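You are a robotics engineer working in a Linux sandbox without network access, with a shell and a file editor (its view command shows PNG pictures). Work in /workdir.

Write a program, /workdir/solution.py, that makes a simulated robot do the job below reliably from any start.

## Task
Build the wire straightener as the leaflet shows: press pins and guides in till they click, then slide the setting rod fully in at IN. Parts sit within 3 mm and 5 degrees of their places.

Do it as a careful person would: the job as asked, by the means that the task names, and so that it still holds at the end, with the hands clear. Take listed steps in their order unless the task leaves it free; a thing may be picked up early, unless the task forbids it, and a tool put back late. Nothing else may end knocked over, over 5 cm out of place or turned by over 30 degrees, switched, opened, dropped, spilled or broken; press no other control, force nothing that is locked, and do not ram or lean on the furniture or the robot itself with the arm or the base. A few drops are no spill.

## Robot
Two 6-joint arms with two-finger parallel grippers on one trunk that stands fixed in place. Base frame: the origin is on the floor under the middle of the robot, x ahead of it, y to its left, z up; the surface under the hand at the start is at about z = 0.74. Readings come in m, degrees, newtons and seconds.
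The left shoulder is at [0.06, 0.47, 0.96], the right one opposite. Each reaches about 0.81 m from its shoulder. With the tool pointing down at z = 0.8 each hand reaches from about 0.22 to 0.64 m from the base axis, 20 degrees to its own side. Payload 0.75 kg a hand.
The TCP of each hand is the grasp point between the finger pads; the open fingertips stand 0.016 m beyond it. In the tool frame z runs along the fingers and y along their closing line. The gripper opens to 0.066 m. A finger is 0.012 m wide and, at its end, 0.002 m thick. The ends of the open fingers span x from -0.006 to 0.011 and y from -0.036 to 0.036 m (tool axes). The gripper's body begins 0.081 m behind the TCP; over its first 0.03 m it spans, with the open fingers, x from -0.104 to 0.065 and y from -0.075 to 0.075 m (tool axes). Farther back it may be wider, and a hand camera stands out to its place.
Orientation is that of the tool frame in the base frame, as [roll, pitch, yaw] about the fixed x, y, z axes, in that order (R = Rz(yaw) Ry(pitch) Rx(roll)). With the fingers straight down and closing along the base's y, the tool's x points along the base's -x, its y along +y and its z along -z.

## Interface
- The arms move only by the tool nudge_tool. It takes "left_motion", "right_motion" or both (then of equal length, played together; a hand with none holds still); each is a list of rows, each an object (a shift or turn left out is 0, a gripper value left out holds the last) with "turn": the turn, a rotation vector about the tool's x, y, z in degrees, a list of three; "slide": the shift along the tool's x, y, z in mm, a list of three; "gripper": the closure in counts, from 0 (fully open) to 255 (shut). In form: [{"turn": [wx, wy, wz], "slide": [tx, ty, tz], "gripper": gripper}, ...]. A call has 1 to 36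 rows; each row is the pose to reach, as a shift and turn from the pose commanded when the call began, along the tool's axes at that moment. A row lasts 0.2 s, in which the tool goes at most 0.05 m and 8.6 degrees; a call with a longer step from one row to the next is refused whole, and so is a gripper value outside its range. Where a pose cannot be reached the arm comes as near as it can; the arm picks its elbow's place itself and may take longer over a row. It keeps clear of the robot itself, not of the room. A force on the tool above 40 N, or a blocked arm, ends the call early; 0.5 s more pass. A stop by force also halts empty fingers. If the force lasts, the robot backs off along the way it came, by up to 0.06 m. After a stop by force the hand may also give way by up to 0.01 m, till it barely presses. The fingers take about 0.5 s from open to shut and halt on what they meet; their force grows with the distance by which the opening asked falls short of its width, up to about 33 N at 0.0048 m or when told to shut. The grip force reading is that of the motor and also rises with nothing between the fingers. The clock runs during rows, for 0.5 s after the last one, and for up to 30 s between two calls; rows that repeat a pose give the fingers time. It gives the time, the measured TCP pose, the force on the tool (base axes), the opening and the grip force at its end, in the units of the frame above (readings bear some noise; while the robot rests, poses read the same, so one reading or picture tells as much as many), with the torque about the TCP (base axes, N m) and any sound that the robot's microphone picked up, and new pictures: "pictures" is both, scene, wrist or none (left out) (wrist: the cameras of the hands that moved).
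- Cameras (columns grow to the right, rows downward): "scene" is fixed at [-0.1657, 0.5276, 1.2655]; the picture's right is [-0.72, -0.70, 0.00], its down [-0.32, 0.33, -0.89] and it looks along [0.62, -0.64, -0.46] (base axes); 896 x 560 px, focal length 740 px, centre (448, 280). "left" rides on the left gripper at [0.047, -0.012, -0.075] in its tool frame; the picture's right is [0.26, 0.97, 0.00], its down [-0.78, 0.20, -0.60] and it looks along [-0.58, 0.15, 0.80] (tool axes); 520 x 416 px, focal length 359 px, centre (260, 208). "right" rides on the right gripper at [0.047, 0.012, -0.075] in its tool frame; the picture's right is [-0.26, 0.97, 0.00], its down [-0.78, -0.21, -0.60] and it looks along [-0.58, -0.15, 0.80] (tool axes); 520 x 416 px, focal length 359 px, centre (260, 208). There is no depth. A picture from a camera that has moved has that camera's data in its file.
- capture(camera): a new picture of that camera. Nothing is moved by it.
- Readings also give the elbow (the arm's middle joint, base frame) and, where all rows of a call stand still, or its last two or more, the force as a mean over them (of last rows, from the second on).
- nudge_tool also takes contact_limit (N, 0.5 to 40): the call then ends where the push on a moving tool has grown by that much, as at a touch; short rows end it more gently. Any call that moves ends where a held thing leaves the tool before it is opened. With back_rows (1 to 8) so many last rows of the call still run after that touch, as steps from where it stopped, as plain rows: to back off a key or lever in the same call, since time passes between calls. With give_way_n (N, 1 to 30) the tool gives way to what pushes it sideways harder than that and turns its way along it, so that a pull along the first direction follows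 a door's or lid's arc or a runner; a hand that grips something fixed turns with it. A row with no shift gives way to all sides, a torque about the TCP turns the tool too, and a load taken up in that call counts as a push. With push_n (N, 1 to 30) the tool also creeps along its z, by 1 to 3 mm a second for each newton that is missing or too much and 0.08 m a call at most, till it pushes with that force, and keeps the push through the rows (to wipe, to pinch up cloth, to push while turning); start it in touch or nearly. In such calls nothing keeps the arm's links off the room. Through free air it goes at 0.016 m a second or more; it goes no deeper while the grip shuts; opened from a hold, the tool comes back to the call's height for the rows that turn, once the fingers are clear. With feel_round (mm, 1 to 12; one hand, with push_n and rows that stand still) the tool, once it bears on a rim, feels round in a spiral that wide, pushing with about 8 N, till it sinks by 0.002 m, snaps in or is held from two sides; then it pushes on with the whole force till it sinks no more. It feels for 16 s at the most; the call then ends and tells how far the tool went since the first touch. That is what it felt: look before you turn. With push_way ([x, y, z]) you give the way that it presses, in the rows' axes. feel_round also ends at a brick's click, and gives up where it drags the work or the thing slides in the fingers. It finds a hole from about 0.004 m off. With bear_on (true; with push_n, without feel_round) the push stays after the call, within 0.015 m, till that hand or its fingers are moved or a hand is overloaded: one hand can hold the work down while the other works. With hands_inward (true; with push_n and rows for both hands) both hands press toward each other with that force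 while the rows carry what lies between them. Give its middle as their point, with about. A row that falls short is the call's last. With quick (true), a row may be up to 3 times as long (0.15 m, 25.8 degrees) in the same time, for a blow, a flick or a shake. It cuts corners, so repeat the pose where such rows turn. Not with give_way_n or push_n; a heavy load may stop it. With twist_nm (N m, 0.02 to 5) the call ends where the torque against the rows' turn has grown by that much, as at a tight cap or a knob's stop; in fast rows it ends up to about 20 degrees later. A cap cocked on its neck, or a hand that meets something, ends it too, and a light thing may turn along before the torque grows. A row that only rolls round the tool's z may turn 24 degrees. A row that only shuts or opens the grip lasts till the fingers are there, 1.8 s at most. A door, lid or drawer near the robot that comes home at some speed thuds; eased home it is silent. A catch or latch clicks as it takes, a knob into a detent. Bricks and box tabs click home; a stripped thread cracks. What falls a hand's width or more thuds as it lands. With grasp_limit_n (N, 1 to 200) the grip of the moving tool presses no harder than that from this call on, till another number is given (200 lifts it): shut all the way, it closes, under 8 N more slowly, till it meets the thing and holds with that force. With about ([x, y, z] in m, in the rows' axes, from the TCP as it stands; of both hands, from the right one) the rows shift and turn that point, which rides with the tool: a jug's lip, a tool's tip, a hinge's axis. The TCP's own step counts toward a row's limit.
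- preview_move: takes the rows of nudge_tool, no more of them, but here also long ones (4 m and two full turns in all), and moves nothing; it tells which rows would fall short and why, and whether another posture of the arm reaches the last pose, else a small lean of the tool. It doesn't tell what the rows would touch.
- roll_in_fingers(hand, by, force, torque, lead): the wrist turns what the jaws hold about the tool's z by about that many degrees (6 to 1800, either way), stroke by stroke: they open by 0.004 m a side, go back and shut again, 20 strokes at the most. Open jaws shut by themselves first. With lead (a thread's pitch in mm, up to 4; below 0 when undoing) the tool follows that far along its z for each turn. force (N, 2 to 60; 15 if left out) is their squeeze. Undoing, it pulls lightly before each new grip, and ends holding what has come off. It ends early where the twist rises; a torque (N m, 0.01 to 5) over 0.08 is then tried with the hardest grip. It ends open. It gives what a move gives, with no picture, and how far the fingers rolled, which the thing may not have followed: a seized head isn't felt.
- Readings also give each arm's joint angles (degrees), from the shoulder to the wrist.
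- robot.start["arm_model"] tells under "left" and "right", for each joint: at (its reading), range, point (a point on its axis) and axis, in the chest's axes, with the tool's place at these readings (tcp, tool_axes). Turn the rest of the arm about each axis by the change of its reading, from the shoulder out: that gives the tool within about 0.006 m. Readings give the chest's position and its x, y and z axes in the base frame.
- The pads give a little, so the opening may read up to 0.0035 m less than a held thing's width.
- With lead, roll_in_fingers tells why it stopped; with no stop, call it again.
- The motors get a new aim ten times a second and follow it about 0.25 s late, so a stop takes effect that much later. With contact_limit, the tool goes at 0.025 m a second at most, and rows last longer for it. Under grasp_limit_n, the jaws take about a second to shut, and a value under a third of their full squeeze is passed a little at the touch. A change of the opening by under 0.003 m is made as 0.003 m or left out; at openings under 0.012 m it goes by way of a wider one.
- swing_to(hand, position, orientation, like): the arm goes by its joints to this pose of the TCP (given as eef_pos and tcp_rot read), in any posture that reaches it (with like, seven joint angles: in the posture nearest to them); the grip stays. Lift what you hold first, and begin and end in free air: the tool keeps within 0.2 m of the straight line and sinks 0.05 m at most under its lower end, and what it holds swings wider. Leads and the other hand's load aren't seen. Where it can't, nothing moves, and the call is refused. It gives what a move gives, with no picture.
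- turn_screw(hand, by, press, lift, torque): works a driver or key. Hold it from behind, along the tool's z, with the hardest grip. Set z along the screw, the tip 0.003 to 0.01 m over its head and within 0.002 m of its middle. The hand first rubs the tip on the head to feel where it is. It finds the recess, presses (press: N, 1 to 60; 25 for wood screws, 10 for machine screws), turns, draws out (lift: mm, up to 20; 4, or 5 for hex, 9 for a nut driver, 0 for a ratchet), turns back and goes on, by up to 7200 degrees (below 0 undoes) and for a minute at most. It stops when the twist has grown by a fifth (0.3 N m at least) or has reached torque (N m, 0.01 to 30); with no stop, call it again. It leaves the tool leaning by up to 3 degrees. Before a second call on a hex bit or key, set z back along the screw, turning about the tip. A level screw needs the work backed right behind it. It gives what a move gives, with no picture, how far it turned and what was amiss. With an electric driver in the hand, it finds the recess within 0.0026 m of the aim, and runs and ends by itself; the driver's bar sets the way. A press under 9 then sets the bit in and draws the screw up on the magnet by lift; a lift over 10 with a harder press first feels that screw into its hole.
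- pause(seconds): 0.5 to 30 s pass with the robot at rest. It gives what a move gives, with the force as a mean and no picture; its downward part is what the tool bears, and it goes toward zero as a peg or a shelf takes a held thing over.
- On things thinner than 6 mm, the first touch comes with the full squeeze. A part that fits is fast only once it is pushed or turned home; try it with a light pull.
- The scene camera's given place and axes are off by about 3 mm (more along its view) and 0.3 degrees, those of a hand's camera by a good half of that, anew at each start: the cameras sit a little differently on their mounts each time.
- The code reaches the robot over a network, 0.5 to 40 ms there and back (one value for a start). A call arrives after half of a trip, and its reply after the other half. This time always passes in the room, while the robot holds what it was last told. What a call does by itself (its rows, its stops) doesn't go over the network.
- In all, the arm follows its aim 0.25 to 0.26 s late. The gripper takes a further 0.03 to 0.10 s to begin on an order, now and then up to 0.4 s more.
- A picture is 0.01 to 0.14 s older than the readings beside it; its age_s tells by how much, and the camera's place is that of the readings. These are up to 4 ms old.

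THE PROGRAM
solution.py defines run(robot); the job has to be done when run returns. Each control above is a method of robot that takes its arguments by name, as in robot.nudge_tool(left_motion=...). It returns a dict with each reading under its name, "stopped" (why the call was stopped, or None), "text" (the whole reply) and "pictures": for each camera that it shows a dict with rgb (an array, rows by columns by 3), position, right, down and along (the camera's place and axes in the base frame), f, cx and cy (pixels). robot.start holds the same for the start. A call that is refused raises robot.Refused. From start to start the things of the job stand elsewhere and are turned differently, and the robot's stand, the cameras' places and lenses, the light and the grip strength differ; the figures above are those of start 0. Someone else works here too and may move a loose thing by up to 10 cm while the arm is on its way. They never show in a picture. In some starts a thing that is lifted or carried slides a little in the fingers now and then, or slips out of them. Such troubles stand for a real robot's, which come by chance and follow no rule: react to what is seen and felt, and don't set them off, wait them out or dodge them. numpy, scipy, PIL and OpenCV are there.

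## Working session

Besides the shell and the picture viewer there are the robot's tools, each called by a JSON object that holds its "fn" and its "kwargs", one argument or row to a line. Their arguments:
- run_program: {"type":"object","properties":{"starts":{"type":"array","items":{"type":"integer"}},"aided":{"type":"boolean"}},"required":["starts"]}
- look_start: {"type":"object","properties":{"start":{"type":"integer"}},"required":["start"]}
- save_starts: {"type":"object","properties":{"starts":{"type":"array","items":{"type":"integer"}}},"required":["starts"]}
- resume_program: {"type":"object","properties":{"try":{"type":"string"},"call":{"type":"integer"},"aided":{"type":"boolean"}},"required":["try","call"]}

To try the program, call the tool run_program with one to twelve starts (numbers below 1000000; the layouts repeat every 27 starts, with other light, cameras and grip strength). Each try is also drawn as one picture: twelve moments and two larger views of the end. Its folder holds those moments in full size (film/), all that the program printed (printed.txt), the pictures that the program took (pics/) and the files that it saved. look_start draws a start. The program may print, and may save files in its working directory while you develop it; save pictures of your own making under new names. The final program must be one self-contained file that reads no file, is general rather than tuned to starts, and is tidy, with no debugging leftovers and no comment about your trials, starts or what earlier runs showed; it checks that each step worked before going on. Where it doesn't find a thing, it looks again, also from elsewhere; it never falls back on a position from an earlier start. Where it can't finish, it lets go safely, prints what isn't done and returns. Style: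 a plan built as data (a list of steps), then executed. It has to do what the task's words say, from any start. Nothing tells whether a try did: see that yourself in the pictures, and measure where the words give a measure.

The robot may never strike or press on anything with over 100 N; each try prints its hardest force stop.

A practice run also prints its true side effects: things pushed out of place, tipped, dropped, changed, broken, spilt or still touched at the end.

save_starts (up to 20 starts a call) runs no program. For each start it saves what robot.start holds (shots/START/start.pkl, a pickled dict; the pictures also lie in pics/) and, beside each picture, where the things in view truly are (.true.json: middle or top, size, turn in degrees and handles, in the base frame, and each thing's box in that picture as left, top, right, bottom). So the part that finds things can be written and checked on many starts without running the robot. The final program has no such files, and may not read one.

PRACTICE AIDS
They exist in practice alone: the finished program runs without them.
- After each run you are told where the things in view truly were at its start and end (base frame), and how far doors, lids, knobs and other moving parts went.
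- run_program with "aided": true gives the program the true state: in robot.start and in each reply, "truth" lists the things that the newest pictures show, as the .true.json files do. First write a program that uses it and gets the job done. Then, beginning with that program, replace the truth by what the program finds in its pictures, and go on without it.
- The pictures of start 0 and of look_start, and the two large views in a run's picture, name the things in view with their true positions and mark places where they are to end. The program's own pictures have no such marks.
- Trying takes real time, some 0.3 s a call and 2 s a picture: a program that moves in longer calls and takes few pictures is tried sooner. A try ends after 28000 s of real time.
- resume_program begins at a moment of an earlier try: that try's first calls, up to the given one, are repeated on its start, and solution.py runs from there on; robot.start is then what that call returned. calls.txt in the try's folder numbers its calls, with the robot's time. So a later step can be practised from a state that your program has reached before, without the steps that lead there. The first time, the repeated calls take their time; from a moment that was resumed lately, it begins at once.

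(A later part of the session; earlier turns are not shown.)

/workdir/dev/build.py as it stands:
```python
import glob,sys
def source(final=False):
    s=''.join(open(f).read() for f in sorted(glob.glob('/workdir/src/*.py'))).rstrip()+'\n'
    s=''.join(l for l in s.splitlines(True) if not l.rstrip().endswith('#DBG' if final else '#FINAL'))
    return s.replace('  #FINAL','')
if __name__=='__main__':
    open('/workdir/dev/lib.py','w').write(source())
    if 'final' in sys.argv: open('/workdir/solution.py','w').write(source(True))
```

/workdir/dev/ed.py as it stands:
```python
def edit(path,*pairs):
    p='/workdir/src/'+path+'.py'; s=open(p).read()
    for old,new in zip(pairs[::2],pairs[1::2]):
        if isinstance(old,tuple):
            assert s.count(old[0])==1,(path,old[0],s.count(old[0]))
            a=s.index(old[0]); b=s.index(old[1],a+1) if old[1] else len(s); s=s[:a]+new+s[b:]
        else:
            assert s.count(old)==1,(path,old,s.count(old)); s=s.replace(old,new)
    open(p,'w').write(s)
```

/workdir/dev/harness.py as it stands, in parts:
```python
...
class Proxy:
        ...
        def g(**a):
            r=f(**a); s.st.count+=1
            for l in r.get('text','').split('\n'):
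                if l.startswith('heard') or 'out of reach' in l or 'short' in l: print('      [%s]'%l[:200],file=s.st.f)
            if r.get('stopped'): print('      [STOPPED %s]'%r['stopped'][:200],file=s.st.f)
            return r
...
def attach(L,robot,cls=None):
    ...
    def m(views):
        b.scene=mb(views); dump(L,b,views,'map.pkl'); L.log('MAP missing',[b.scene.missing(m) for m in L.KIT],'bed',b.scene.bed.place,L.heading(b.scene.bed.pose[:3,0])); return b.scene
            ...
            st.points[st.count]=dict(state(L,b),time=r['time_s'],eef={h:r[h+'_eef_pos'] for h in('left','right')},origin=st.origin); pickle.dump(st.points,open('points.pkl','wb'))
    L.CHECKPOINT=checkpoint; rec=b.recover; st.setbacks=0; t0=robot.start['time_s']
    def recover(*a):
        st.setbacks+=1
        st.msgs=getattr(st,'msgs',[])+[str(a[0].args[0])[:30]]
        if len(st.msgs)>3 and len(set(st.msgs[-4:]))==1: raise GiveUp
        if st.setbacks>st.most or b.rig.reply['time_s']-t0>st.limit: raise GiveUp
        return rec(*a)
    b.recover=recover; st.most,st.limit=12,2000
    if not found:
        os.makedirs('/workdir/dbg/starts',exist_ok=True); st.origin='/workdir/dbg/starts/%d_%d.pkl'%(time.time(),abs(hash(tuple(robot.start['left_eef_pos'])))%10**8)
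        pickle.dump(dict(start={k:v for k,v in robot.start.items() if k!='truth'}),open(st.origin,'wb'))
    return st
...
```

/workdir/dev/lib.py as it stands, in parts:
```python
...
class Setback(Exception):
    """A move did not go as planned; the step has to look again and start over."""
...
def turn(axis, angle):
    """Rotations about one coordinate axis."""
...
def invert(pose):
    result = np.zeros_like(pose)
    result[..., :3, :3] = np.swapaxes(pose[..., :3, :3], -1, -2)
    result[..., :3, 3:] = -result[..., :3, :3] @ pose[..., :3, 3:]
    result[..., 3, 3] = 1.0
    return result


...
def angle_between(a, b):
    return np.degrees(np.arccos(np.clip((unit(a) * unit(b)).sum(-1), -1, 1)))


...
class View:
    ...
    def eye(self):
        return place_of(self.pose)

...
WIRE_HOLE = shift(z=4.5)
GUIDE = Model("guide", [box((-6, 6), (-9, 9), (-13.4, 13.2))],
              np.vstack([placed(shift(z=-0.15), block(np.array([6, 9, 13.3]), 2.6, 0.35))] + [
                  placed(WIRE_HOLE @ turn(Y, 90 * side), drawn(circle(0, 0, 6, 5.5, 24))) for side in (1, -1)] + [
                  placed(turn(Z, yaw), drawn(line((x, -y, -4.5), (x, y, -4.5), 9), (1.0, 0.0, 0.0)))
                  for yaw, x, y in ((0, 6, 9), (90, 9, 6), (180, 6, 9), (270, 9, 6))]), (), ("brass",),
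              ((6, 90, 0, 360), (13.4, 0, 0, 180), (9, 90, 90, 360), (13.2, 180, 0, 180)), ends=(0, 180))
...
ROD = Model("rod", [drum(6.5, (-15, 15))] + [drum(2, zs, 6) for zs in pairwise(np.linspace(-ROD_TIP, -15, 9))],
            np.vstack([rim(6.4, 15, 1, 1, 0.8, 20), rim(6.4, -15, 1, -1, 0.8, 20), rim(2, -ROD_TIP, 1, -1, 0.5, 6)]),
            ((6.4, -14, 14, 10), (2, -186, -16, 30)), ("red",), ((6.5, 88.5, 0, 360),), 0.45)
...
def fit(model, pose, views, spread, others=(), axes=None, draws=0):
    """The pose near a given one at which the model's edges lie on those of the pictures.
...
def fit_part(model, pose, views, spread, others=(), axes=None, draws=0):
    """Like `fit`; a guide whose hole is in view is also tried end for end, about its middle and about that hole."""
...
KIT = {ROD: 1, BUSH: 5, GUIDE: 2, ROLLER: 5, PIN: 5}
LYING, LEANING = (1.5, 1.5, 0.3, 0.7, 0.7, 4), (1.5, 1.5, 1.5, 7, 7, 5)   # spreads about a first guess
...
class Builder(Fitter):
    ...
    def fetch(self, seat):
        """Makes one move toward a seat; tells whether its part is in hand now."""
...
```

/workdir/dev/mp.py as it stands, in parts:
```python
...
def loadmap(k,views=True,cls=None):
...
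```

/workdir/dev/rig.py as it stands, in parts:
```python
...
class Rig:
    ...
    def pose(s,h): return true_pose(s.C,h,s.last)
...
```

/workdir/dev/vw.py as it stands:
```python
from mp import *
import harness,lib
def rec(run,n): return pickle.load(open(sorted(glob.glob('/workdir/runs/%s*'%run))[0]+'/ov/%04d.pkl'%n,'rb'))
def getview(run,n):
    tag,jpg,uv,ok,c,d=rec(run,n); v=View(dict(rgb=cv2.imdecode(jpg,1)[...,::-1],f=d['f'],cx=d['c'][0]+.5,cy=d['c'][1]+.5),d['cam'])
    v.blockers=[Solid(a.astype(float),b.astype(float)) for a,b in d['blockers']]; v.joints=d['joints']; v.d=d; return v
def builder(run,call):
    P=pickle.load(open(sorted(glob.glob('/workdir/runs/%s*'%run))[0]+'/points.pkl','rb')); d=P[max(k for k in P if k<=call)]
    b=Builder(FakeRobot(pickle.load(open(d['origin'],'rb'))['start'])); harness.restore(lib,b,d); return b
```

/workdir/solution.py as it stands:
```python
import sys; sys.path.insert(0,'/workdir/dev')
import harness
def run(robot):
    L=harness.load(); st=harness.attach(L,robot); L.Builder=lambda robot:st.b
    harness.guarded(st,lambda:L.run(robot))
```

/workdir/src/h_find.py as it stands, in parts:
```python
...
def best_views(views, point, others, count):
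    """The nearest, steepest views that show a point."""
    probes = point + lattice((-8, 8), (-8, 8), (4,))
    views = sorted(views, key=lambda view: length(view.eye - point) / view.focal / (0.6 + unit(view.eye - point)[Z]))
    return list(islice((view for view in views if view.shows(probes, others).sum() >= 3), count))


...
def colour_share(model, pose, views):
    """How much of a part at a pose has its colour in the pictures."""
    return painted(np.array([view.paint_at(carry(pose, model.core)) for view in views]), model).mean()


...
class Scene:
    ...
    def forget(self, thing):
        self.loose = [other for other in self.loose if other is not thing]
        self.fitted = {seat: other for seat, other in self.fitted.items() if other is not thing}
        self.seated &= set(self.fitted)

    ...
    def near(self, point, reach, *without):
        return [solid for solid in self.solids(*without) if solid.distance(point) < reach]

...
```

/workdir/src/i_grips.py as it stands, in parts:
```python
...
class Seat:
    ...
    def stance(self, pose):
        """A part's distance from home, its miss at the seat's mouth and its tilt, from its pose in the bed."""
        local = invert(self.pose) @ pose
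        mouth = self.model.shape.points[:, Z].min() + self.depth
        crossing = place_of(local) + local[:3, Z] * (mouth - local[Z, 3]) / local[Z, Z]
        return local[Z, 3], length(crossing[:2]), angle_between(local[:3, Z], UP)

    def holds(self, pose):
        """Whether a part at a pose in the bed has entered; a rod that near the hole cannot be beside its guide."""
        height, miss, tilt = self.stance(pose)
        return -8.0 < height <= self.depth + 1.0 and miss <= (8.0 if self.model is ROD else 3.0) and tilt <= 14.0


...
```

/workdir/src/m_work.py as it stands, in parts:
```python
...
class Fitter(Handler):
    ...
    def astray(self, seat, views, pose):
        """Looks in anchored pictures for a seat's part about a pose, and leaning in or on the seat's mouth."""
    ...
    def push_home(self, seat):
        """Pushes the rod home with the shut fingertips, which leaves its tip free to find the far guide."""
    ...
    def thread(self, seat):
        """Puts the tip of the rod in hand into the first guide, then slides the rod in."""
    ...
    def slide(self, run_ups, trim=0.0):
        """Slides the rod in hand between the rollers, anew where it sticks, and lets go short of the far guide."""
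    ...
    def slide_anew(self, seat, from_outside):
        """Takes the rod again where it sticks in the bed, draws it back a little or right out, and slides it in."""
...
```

```bash
cd /workdir; export OMP_NUM_THREADS=1; python - <<'E'
import sys; sys.path.insert(0,'dev')
from ed import edit
edit('h_find',' < 0.2 + 0.3 * (found.support > 0.3) + 0.8 * (found.support <= 0.3)):',' < 0.5):')
edit('i_grips','(8.0 if self.model is ROD else 3.0)','(9.5 if self.model is ROD else 3.0)')
edit('m_work',
'''        """Takes the rod again where it sticks in the bed, draws it back a little or right out, and slides it in."""
''','''        """Takes the stuck rod again, draws it back a little or right out, and slides it in; tells whether it could."""
''','''            self.presses[thing] = 0
            raise Setback("the rod cannot be taken again")
''','''            return False
''','''            self.slide((15.0, 25.0))
''','''            self.slide((15.0, 25.0))
        return True
''')
edit('z_run',
'''        thing = self.scene.fitted.get(seat)
        if thing is None:
            if self.fetch(seat):
                self.thread(seat)
        elif self.presses[thing] >= 3 or self.scene.left(seat) > seat.way[1]:
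            self.slide_anew(seat)
        else:
            self.push_home(seat)
''','''        scene, into_bed = self.scene, invert(self.scene.bed.pose)
        for thing in scene.loose:
            if thing.model is ROD and seat.holds(into_bed @ thing.pose):
                scene.forget(thing)
                scene.fitted[seat] = thing
        if seat not in scene.fitted:
            if self.fetch(seat):
                self.thread(seat)
            return
        left, _, tilt = seat.stance(into_bed @ scene.fitted[seat].pose)
        stuck = tilt > WEDGED or left > seat.way[1] or self.presses[scene.fitted[seat]] >= 3
        self.moves[ROD] += stuck
        if not (stuck and self.slide_anew(seat, tilt > WEDGED or self.moves[ROD] % 2 == 0)):
            self.push_home(seat)
''',
'''# made for each seat, for each step without seats, and with the bed''','''# made for each seat, each step without seats, the bed and the stuck rod''',
'''                astray = self.astray(seat, views, found.pose)
                found = astray if astray.support > max(0.6, found.support + 0.1) and astray.count > 60 else found
''','''                astray, least = self.astray(seat, views, found.pose), 0.48 if seat.model is ROD else 0.6
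                found = astray if astray.support > max(least, 1.1 * found.support) and astray.count > 60 else found
''',
'''        return not any(map(scene.missing, KIT))
''','''        lost = any(map(scene.missing, KIT))
        scene.lenience = min(scene.lenience + 0.03 * lost, 0.12)
        return not lost
''')
edit('e_models',
'''    """Like `fit`; a guide whose hole is in view is also tried end for end, about its middle and about that hole."""
''','''    """Like `fit`; a guide whose hole is in view is also tried end for end and, if it lies flat, across."""
''',
'''        flipped = max((fit(model, found.pose @ pivot @ turn(X, 180) @ invert(pivot), views, spread, others, axes)
                       for pivot in (np.eye(4), WIRE_HOLE)), key=merit)
''','''        angles = (180, 90, -90) if abs(found.pose[Z, X]) > 0.95 else (180,)
        turns = [turn(X, 180), *WIRE_HOLE @ turn(X, np.array(angles)) @ invert(WIRE_HOLE)]
        flipped = max((fit(model, found.pose @ turned, views, spread, others, axes) for turned in turns), key=merit)
''')
E
python dev/build.py; cd dev; cat > q3.py <<'E'
from vw import *
np.set_printoptions(precision=2,suppress=True,linewidth=200)
for f in sorted(glob.glob('/workdir/runs/02[357]*/map.pkl'))[int(sys.argv[1])::2]:
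  b,V=loadmap(f); sc=b.scene
  for v in V: v.rgb=np.ascontiguousarray(v.rgb)
  s=''
  for t in sc.loose:
    if t.model is GUIDE:
        others=sc.near(t.place,120.,t); vs=best_views(V,t.place,others,5); a=fit(GUIDE,t.pose,vs,LYING,others,draws=120); g=fit_part(GUIDE,t.pose,vs,LYING,others,draws=120)
        s+=' | %.2f %.2f turn %3.0f col %.2f %.2f'%(a.support,g.support,angle_between(g.pose[:3,2],t.pose[:3,2]),colour_share(GUIDE,t.pose,vs),colour_share(GUIDE,g.pose,vs))
  s+=' || '+' '.join('%s %.2f'%(m.name[0],min([colour_share(m,t.pose,best_views(V,t.place,sc.near(t.place,120.,t),3)) for t in sc.loose if t.model is m] or [0])) for m in KIT)
  print(f.split('/')[-2],s,flush=True)
E
python q3.py 0 > o1 & python q3.py 1 > o2; wait; cat o1 o2 | sort
```

```text
Traceback (most recent call last):
  File "/workdir/dev/q3.py", line 3, in <module>
    for f in sorted(glob.glob('/workdir/runs/02[357]*/map.pkl'))[int(sys.argv[1])::2]:
                                                                     ^^^
NameError: name 'sys' is not defined. Did you forget to import 'sys'?
Traceback (most recent call last):
  File "/workdir/dev/q3.py", line 3, in <module>
    for f in sorted(glob.glob('/workdir/runs/02[357]*/map.pkl'))[int(sys.argv[1])::2]:
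                                                                     ^^^
NameError: name 'sys' is not defined. Did you forget to import 'sys'?
```

```bash
cd /workdir/dev; export OMP_NUM_THREADS=1; sed -i '1a import sys' q3.py; python q3.py 0 > o1 & python q3.py 1 > o2; wait; cat o1 o2 | sort
```

```text
023_start109  | 0.63 0.63 turn   0 col 0.82 0.82 | 0.65 0.65 turn   1 col 0.30 0.30 || r 0.59 b 0.42 g 0.29 r 0.56 p 0.54
023_start111  | 0.60 0.69 turn  90 col 0.60 0.73 | 0.61 0.61 turn   1 col 0.77 0.77 || r 0.64 b 0.42 g 0.52 r 0.69 p 0.47
023_start115  | 0.62 0.71 turn  91 col 0.38 0.43 | 0.66 0.66 turn   0 col 0.62 0.63 || r 0.62 b 0.51 g 0.28 r 0.49 p 0.52
023_start118  | 0.70 0.70 turn   0 col 0.73 0.73 | 0.59 0.59 turn   1 col 0.28 0.28 || r 0.64 b 0.48 g 0.28 r 0.61 p 0.45
Traceback (most recent call last):
  File "/workdir/dev/q3.py", line 12, in <module>
    s+=' || '+' '.join('%s %.2f'%(m.name[0],min([colour_share(m,t.pose,best_views(V,t.place,sc.near(t.place,120.,t),3)) for t in sc.loose if t.model is m] or [0])) for m in KIT)
              ~~~~~~~~^^^^^^^^^^^^^^^^^^^^^^^^^^^^^^^^^^^^^^^^^^^^^^^^^^^^^^^^^^^^^^^^^^^^^^^^^^^^^^^^^^^^^^^^^^^^^^^^^^^^^^^^^^^^^^^^^^^^^^^^^^^^^^^^^^^^^^^^^^^^^^^^^^^^^^^^^^^
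  File "/workdir/dev/q3.py", line 12, in <genexpr>
    s+=' || '+' '.join('%s %.2f'%(m.name[0],min([colour_share(m,t.pose,best_views(V,t.place,sc.near(t.place,120.,t),3)) for t in sc.loose if t.model is m] or [0])) for m in KIT)
                                                 ~~~~~~~~~~~~^^^^^^^^^^^^^^^^^^^^^^^^^^^^^^^^^^^^^^^^^^^^^^^^^^^^^^^^^^
  File "/workdir/dev/lib.py", line 1385, in colour_share
    return painted(np.array([view.paint_at(carry(pose, model.core)) for view in views]), model).mean()
           ~~~~~~~^^^^^^^^^^^^^^^^^^^^^^^^^^^^^^^^^^^^^^^^^^^^^^^^^^^^^^^^^^^^^^^^^^^^^^^^^^^^^
  File "/workdir/dev/lib.py", line 1380, in painted
    return worth[seen].sum(0) / ((seen > 0).sum(0, np.float32) + 1.0)
           ~~~~~^^^^^^
IndexError: arrays used as indices must be of integer (or boolean) type
Traceback (most recent call last):
  File "/workdir/dev/q3.py", line 12, in <module>
    s+=' || '+' '.join('%s %.2f'%(m.name[0],min([colour_share(m,t.pose,best_views(V,t.place,sc.near(t.place,120.,t),3)) for t in sc.loose if t.model is m] or [0])) for m in KIT)
              ~~~~~~~~^^^^^^^^^^^^^^^^^^^^^^^^^^^^^^^^^^^^^^^^^^^^^^^^^^^^^^^^^^^^^^^^^^^^^^^^^^^^^^^^^^^^^^^^^^^^^^^^^^^^^^^^^^^^^^^^^^^^^^^^^^^^^^^^^^^^^^^^^^^^^^^^^^^^^^^^^^^
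  File "/workdir/dev/q3.py", line 12, in <genexpr>
    s+=' || '+' '.join('%s %.2f'%(m.name[0],min([colour_share(m,t.pose,best_views(V,t.place,sc.near(t.place,120.,t),3)) for t in sc.loose if t.model is m] or [0])) for m in KIT)
                                                 ~~~~~~~~~~~~^^^^^^^^^^^^^^^^^^^^^^^^^^^^^^^^^^^^^^^^^^^^^^^^^^^^^^^^^^
  File "/workdir/dev/lib.py", line 1385, in colour_share
    return painted(np.array([view.paint_at(carry(pose, model.core)) for view in views]), model).mean()
           ~~~~~~~^^^^^^^^^^^^^^^^^^^^^^^^^^^^^^^^^^^^^^^^^^^^^^^^^^^^^^^^^^^^^^^^^^^^^^^^^^^^^
  File "/workdir/dev/lib.py", line 1380, in painted
    return worth[seen].sum(0) / ((seen > 0).sum(0, np.float32) + 1.0)
           ~~~~~^^^^^^
IndexError: arrays used as indices must be of integer (or boolean) type
```

```bash
cd /workdir/dev; export OMP_NUM_THREADS=1; sed -i '/ || /d' q3.py; python q3.py 0 > o1 & python q3.py 1 > o2; wait; cat o1 o2 | sort
```

```text
023_start108  | 0.65 0.65 turn   0 col 0.61 0.61 | 0.68 0.68 turn   0 col 0.66 0.66
023_start109  | 0.63 0.63 turn   0 col 0.82 0.82 | 0.65 0.65 turn   1 col 0.30 0.30
023_start110  | 0.63 0.63 turn   0 col 0.78 0.78 | 0.62 0.62 turn   0 col 0.55 0.55
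023_start111  | 0.60 0.69 turn  90 col 0.60 0.73 | 0.61 0.61 turn   1 col 0.77 0.77
023_start113  | 0.75 0.75 turn   0 col 0.78 0.78 | 0.69 0.69 turn   0 col 0.63 0.63
023_start115  | 0.62 0.71 turn  91 col 0.38 0.43 | 0.66 0.66 turn   0 col 0.62 0.63
023_start116  | 0.67 0.67 turn   0 col 0.78 0.79 | 0.68 0.68 turn   0 col 0.52 0.52
023_start118  | 0.70 0.70 turn   0 col 0.73 0.73 | 0.59 0.59 turn   1 col 0.28 0.28
023_start125  | 0.72 0.72 turn   0 col 0.63 0.63 | 0.63 0.63 turn   0 col 0.63 0.63
023_start128  | 0.80 0.80 turn   0 col 0.67 0.67 | 0.71 0.71 turn   0 col 0.60 0.60
025_start1000  | 0.56 0.56 turn   0 col 0.75 0.75 | 0.63 0.63 turn   1 col 0.34 0.35
025_start1003  | 0.65 0.65 turn   0 col 0.80 0.80 | 0.65 0.65 turn   0 col 0.72 0.72
025_start1005  | 0.77 0.77 turn   0 col 0.62 0.63 | 0.69 0.69 turn   1 col 0.56 0.56
025_start1008  | 0.69 0.69 turn   1 col 0.75 0.75 | 0.72 0.72 turn   0 col 0.67 0.66
025_start1009  | 0.69 0.69 turn   1 col 0.76 0.76 | 0.71 0.71 turn   1 col 0.36 0.38
025_start1010  | 0.72 0.72 turn   0 col 0.82 0.82 | 0.71 0.71 turn   0 col 0.77 0.78
025_start1011  | 0.66 0.66 turn   0 col 0.64 0.64 | 0.66 0.66 turn   1 col 0.41 0.41
025_start1013  | 0.73 0.73 turn   0 col 0.82 0.82 | 0.68 0.68 turn   0 col 0.67 0.68
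025_start1016  | 0.57 0.57 turn   0 col 0.66 0.67 | 0.53 0.53 turn   0 col 0.62 0.63
025_start1018  | 0.69 0.69 turn   0 col 0.54 0.53 | 0.62 0.62 turn   1 col 0.42 0.40
027_start1055  | 0.58 0.58 turn   0 col 0.71 0.70 | 0.63 0.63 turn   1 col 0.53 0.52
027_start1056  | 0.80 0.80 turn   1 col 0.83 0.83 | 0.63 0.63 turn   0 col 0.68 0.68
027_start1060  | 0.74 0.74 turn   0 col 0.79 0.79 | 0.63 0.63 turn   0 col 0.57 0.58
027_start1068  | 0.76 0.76 turn   1 col 0.76 0.77 | 0.68 0.68 turn   0 col 0.64 0.63
027_start1069  | 0.68 0.68 turn   0 col 0.77 0.77 | 0.69 0.69 turn   0 col 0.57 0.58
027_start1070  | 0.59 0.59 turn   1 col 0.54 0.53 | 0.52 0.52 turn   0 col 0.66 0.66
027_start1073  | 0.73 0.73 turn   0 col 0.79 0.79 | 0.55 0.55 turn   1 col 0.61 0.60
027_start1075  | 0.70 0.70 turn   1 col 0.61 0.61 | 0.70 0.70 turn   0 col 0.58 0.58
027_start1077  | 0.71 0.71 turn   0 col 0.75 0.75 | 0.60 0.60 turn   0 col 0.49 0.48
```

```bash
cd /workdir; export OMP_NUM_THREADS=1; python - <<'E'
import sys; sys.path.insert(0,'dev')
from ed import edit
edit('z_run','''TROUBLES = Setback, ValueError   # the latter from a fit or a posture that has no solution''','''TROUBLES = Setback, ValueError, LookupError   # the latter two from a fit, a posture or a search with no result''')
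E
sed -i 's/if len(st.msgs)>3 and len(set(st.msgs\[-4:\]))==1/if len(st.msgs)>5 and len(set(st.msgs[-6:]))==1/; s/st.most,st.limit=12,2000/st.most,st.limit=18,2900/' dev/harness.py; python dev/build.py; cat dev/sol_whole.py; cp dev/sol_whole.py solution.py
```

```text
import sys; sys.path.insert(0,'/workdir/dev')
import harness
def run(robot):
    L=harness.load(); st=harness.attach(L,robot); L.Builder=lambda robot:st.b
    harness.guarded(st,lambda:L.run(robot))
```

{"fn": "resume_program", "kwargs": {
  "try": "027_start1069",
  "call": 1178
}}

```text
start 1069: the program crashed; ended at 1854 s after 0 calls; force stops 0; side effects: none; picture: runs/028_start1069/film.png
truly, at the start (base frame, m): orange straightener bed middle [0.542, -0.009, 0.751], turned -62.0 degrees; long bronze bush middle [0.319, 0.136, 0.75], turned -112.0 degrees; white grooved roller middle [0.429, 0.275, 0.747], turned -23.0 degrees; long bronze bush middle [0.304, -0.011, 0.75], turned 35.0 degrees; white grooved roller middle [0.43, 0.152, 0.763], turned -144.0 degrees; long bronze bush middle [0.351, 0.095, 0.748], turned -172.0 degrees; white grooved roller middle [0.546, 0.266, 0.755], turned -87.0 degrees; long bronze bush middle [0.671, 0.284, 0.75], turned 178.0 degrees; white grooved roller middle [0.651, 0.164, 0.757], turned 11.0 degrees; long bronze bush middle [0.554, 0.204, 0.766], turned 0.0 degrees; white grooved roller middle [0.354, 0.236, 0.763], turned 42.0 degrees; red-handled setting rod middle [0.394, -0.007, 0.77], turned -180.0 degrees; steel axle pin middle [0.338, -0.187, 0.749], turned -71.0 degrees; steel axle pin middle [0.414, -0.297, 0.749], turned -56.0 degrees; steel axle pin middle [0.444, -0.105, 0.749], turned 143.0 degrees; steel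 axle pin middle [0.444, -0.228, 0.764], turned -75.0 degrees
truly, at the end (base frame, m): orange straightener bed middle [0.527, -0.007, 0.751], turned -70.0 degrees; white grooved roller middle [0.526, 0.046, 0.77], turned -126.0 degrees; white grooved roller middle [0.518, -0.036, 0.77], turned 129.0 degrees; white grooved roller middle [0.56, -0.047, 0.769], turned 142.0 degrees; white grooved roller middle [0.501, 0.011, 0.77], turned 35.0 degrees; white grooved roller middle [0.544, 0.0, 0.77], turned -62.0 degrees; red-handled setting rod middle [0.507, 0.047, 0.771], turned -179.0 degrees; steel axle pin middle [0.502, 0.011, 0.768], turned -119.0 degrees; steel axle pin middle [0.519, -0.036, 0.768], turned -82.0 degrees; steel axle pin middle [0.526, 0.046, 0.768], turned -151.0 degrees; steel axle pin middle [0.56, -0.048, 0.768], turned 131.0 degrees; steel axle pin middle [0.543, -0.001, 0.768], turned -31.0 degrees; brass wire guide middle [0.553, -0.081, 0.765], turned 110.0 degrees; brass wire guide middle [0.5, 0.068, 0.765], turned 110.0 degrees; blue kit board middle [0.49, 0.185, 0.748], turned -90.0 degrees; red timer cam middle [0.368, -0.388, 0.762], turned -101.0 degrees
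Traceback (most recent call last):
  File "solution.py", line 4, in run
    L=harness.load(); st=harness.attach(L,robot); L.Builder=lambda robot:st.b
                         ~~~~~~~~~~~~~~^^^^^^^^^
  File "/workdir/dev/harness.py", line 55, in attach
    start=pickle.load(open(found[2]['origin'],'rb'))['start']; st.count=found[1]; print('RESUMED',found[:2],file=f)
                           ~~~~~^^^
TypeError: 'NoneType' object is not subscriptable
```

{"fn": "resume_program", "kwargs": {
  "try": "027_start1070",
  "call": 485
}}

```text
start 1070: the program crashed; ended at 928 s after 0 calls; force stops 0; side effects: none; picture: runs/029_start1070/film.png
truly, at the start (base frame, m): orange straightener bed middle [0.486, 0.145, 0.751], turned 86.0 degrees; long bronze bush middle [0.565, 0.234, 0.75], turned 57.0 degrees; white grooved roller middle [0.668, 0.394, 0.747], turned 89.0 degrees; long bronze bush middle [0.553, 0.424, 0.748], turned -179.0 degrees; white grooved roller middle [0.467, 0.283, 0.763], turned -143.0 degrees; long bronze bush middle [0.452, 0.432, 0.75], turned -87.0 degrees; white grooved roller middle [0.341, 0.425, 0.747], turned -47.0 degrees; long bronze bush middle [0.305, 0.234, 0.75], turned -7.0 degrees; white grooved roller middle [0.642, 0.161, 0.747], turned -67.0 degrees; long bronze bush middle [0.56, 0.333, 0.766], turned 66.0 degrees; white grooved roller middle [0.607, 0.35, 0.763], turned 99.0 degrees; red-handled setting rod middle [0.37, 0.143, 0.77], turned -179.0 degrees; steel axle pin middle [0.322, -0.004, 0.749], turned 143.0 degrees; steel axle pin middle [0.363, -0.165, 0.749], turned -34.0 degrees; steel axle pin middle [0.444, -0.012, 0.764], turned 53.0 degrees; steel axle pin middle [0.436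, -0.157, 0.749], turned -59.0 degrees
truly, at the end (base frame, m): orange straightener bed middle [0.486, 0.145, 0.751], turned 86.0 degrees; long bronze bush middle [0.505, 0.169, 0.768], turned 142.0 degrees; white grooved roller middle [0.472, 0.196, 0.769], turned -134.0 degrees; long bronze bush middle [0.465, 0.096, 0.768], turned 21.0 degrees; white grooved roller middle [0.505, 0.169, 0.769], turned -139.0 degrees; long bronze bush middle [0.472, 0.196, 0.768], turned -53.0 degrees; white grooved roller middle [0.501, 0.119, 0.769], turned 140.0 degrees; white grooved roller middle [0.471, 0.152, 0.781], turned -32.0 degrees; long bronze bush middle [0.502, 0.119, 0.768], turned -122.0 degrees; white grooved roller middle [0.422, 0.154, 0.747], turned 85.0 degrees; red-handled setting rod middle [0.37, 0.143, 0.77], turned -179.0 degrees; steel axle pin middle [0.363, -0.165, 0.749], turned -34.0 degrees; steel axle pin middle [0.444, -0.012, 0.764], turned 53.0 degrees; steel axle pin middle [0.436, -0.157, 0.749], turned -59.0 degrees; steel axle pin middle [0.506, -0.012, 0.764], turned -120.0 degrees; brass wire guide middle [0.542, -0.055, 0.762], turned -136.0 degrees
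Traceback (most recent call last):
  File "solution.py", line 4, in run
    L=harness.load(); st=harness.attach(L,robot); L.Builder=lambda robot:st.b
                         ~~~~~~~~~~~~~~^^^^^^^^^
  File "/workdir/dev/harness.py", line 55, in attach
    start=pickle.load(open(found[2]['origin'],'rb'))['start']; st.count=found[1]; print('RESUMED',found[:2],file=f)
                           ~~~~~^^^
TypeError: 'NoneType' object is not subscriptable
```

```bash
cd /workdir && ls && wc -l src/* && cat dev/harness.py && cat dev/sol_whole.py && ls old
```

```text
dbg
dev
mont.py
old
pics
rect.py
runs
shots
solution.py
src
start0
   218 src/a_geometry.py
   185 src/b_arm.py
   215 src/c_view.py
   107 src/d_calib.py
   294 src/e_models.py
   243 src/f_motion.py
    73 src/g_survey.py
   315 src/h_find.py
   466 src/i_grips.py
   167 src/k_eyes.py
   546 src/m_work.py
   227 src/z_run.py
  3056 total
"""Development wrapper: logs, overlays, state dumps and resuming."""
import sys,pickle,time,traceback,os,types,shutil,glob
def load():
    lib=types.ModuleType('lib'); sys.modules['lib']=lib; src=open('/workdir/dev/lib.py').read(); open('lib.py','w').write(src); exec(compile(src,os.path.abspath('lib.py'),'exec'),lib.__dict__); return lib
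class GiveUp(Exception): pass
def allseats(L): return L.BUSHES+L.ROLLERS+L.PINS+L.GUIDES+[L.WIRE_PATH]
class Proxy:
    def __init__(s,robot,st,start=None): s.r=robot; s.st=st; s.start=start or robot.start; s.Refused=robot.Refused
    def __getattr__(s,name):
        f=getattr(s.r,name)
        def g(**a):
            r=f(**a); s.st.count+=1
            for l in r.get('text','').split('\n'):
                if l.startswith('heard') or 'out of reach' in l or 'short' in l: print('      [%s]'%l[:200],file=s.st.f)
            if r.get('stopped'): print('      [STOPPED %s]'%r['stopped'][:200],file=s.st.f)
            return r
        return g
def state(L,b):
    S=allseats(L); sc=b.scene; fit=list(sc.fitted.values())
    return dict(errors=[a.errors for a in b.arms],commands=[a.command for a in b.arms],sure=[a.reckoned for a in b.arms],joints=[a.joints for a in b.arms],tints=[b.tints.get(a) for a in b.arms+[None]],
      things=[(t.model.name,t.pose) for t in sc.things() if t not in fit],fitted=[(S.index(k),t.pose) for k,t in sc.fitted.items()],done=[S.index(k) for k in sc.seated],clicks=b.rig.clicks,scene_pose=b.calibration.scene_pose())
def restore(L,b,d):
    S=allseats(L); M={m.name:m for m in list(L.KIT)+[L.STATION,L.LEAFLET,L.STAND,L.BED]}
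    sc=b.scene=L.Scene(L.np.array([P for n,P in d['things'] if n=='tray']))
    for n,P in d['things']:
        if n in('station','leaflet','stand','bed'): setattr(sc,n,L.Thing(M[n],P))
        elif n!='tray': sc.loose.append(L.Thing(M[n],P))
    sc.fitted={S[k]:L.Thing(S[k].model,P) for k,P in d['fitted']}; sc.seated={S[k] for k in d['done']}; b.done=set(L.PLAN[:1]); b.rig.clicks=d.get('clicks',0)
    for a,e,c,s,q in zip(b.arms,d['errors'],d['commands'],d['sure'],d['joints']): a.errors,a.command,a.reckoned,a.joints=e,c,99,q
    b.tints=dict(zip(b.arms+[None],d['tints'])); b.calibration=types.SimpleNamespace(scene_pose=lambda:d['scene_pose'])
def attach(L,robot,cls=None):
    np,cv2=L.np,L.cv2; f=open('log.txt','w'); calls=[]; n=[0]; os.makedirs('ov',exist_ok=True); st=types.SimpleNamespace(b=None,calls=calls,f=f,count=0,points={})
    L.LOG.append(lambda *a:print(*(('%.2f'%x if isinstance(x,float) else x) for x in a),file=f,flush=True))
    def show(tag,views,model,pose,others):
        for view in views:
            e=L.sighted(model,pose,view,others); uv,nn=view.normals(*L.posed(pose,e))
            if len(e): off,cl=view.edge_search(uv,nn,1.5)
            else: off=cl=np.zeros(0)
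            n[0]+=1; pickle.dump((tag,cv2.imencode('.jpg',view.rgb[...,::-1],[1,95])[1],uv,(cl>.25)&(abs(off)<1),view.project(L.place_of(pose)[None])[0],
                dict(cam=view.pose,f=view.focal,c=view.centre,pose=pose,model=getattr(model,'name','assembly'),joints=view.joints,hand=view.arm and view.arm.hand,opening=view.arm and view.arm.opening,blockers=[(s.corners.astype('f4'),s.planes.astype('f4')) for s in view.blockers])),open('ov/%04d.pkl'%n[0],'wb'))
            print('      #%d c%d'%(n[0],st.count),file=f)
    L.SHOW.append(show); play=L.Rig.play
    def play2(self,arm,commands,opening=None,picture=False):
        q0=arm.joints.copy()
        try: return play(self,arm,commands,opening,picture)
        finally:
            r=self.reply; J=arm.jacobian(arm.joints); F=np.array(r[arm.hand+'_ft_force']); T=np.array(r[arm.hand+'_ft_torque'])
            calls.append((arm.hand,sys._getframe(1).f_code.co_name,sys._getframe(2).f_code.co_name,q0,np.array(commands)[-3:],arm.joints.copy(),J[:3].T@F*np.degrees(.001)+J[3:].T@T,F,bool(st.b and st.b.hold),st.count))
    L.Rig.play=play2
    start=None; found=None
    if robot.start['time_s']>1:
        for p in sorted(glob.glob('/workdir/runs/*/points.pkl')):
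            for k,d in pickle.load(open(p,'rb')).items():
                if abs(d['time']-robot.start['time_s'])<15 and max(abs(np.subtract(robot.start[h+'_eef_pos'],d['eef'][h])).max() for h in('left','right'))<3e-4: found=(p,k,d)
        start=pickle.load(open(found[2]['origin'],'rb'))['start']; st.count=found[1]; print('RESUMED',found[:2],file=f)
    b=st.b=(cls or L.Builder)(Proxy(robot,st,start)); mb=b.map_bench; st.origin=None
    if found: restore(L,b,found[2]); b.rig.note(robot.start); b.rig.clicks=found[2].get('clicks',0); st.origin=found[2]['origin']; b.done|=set(L.PLAN[:2])
    def m(views):
        b.scene=mb(views); dump(L,b,views,'map.pkl'); L.log('MAP missing',[b.scene.missing(m) for m in L.KIT],'bed',b.scene.bed.place,L.heading(b.scene.bed.pose[:3,0])); return b.scene
    b.map_bench=m
    def checkpoint(b,goal):
        if b.scene and not b.hold:
            S=allseats(L); r=b.rig.reply; print('POINT c%d t%.0f'%(st.count,r['time_s']),(goal.model.name,S.index(goal)) if goal in S else '','done',len(b.scene.seated),file=f,flush=True)
            st.points[st.count]=dict(state(L,b),time=r['time_s'],eef={h:r[h+'_eef_pos'] for h in('left','right')},origin=st.origin); pickle.dump(st.points,open('points.pkl','wb'))
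    L.CHECKPOINT=checkpoint; rec=b.recover; st.setbacks=0; t0=robot.start['time_s']
    def recover(*a):
        st.setbacks+=1
        st.msgs=getattr(st,'msgs',[])+[str(a[0].args[0])[:30]]
        if len(st.msgs)>5 and len(set(st.msgs[-6:]))==1: raise GiveUp
        if st.setbacks>st.most or b.rig.reply['time_s']-t0>st.limit: raise GiveUp
        return rec(*a)
    b.recover=recover; st.most,st.limit=18,2900
    if not found:
        os.makedirs('/workdir/dbg/starts',exist_ok=True); st.origin='/workdir/dbg/starts/%d_%d.pkl'%(time.time(),abs(hash(tuple(robot.start['left_eef_pos'])))%10**8)
        pickle.dump(dict(start={k:v for k,v in robot.start.items() if k!='truth'}),open(st.origin,'wb'))
    return st
def dump(L,e,views,name):
    cv2=L.cv2; s={k:v for k,v in e.rig.robot.start.items() if k!='truth'}
    pickle.dump(dict(state(L,e),start=s,views=[(None if v.arm is None else e.arms.index(v.arm),v.joints,v.pose,cv2.imencode('.png',v.rgb)[1],v.focal,v.centre,[(b.corners,b.planes) for b in v.blockers]) for v in views]),open(name,'wb'))
def guarded(st,fn):
    try: fn()
    except GiveUp: print('GAVE UP',file=st.f); print('GAVE UP (dev limit)')
    except Exception: print(traceback.format_exc(),file=st.f,flush=True); print('EXCEPTION')
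    finally:
        pickle.dump(st.calls,open('calls.pkl','wb')); print('END cpu %.0f sim %.0f calls %d rss %d'%(time.process_time(),st.b.rig.reply['time_s'],st.count,__import__('resource').getrusage(0).ru_maxrss/1024),file=st.f,flush=True)
import sys; sys.path.insert(0,'/workdir/dev')
import harness
def run(robot):
    L=harness.load(); st=harness.attach(L,robot); L.Builder=lambda robot:st.b
    harness.guarded(st,lambda:L.run(robot))
v17
v18
v19
v20
v21
v22
v23
v24
v25
```

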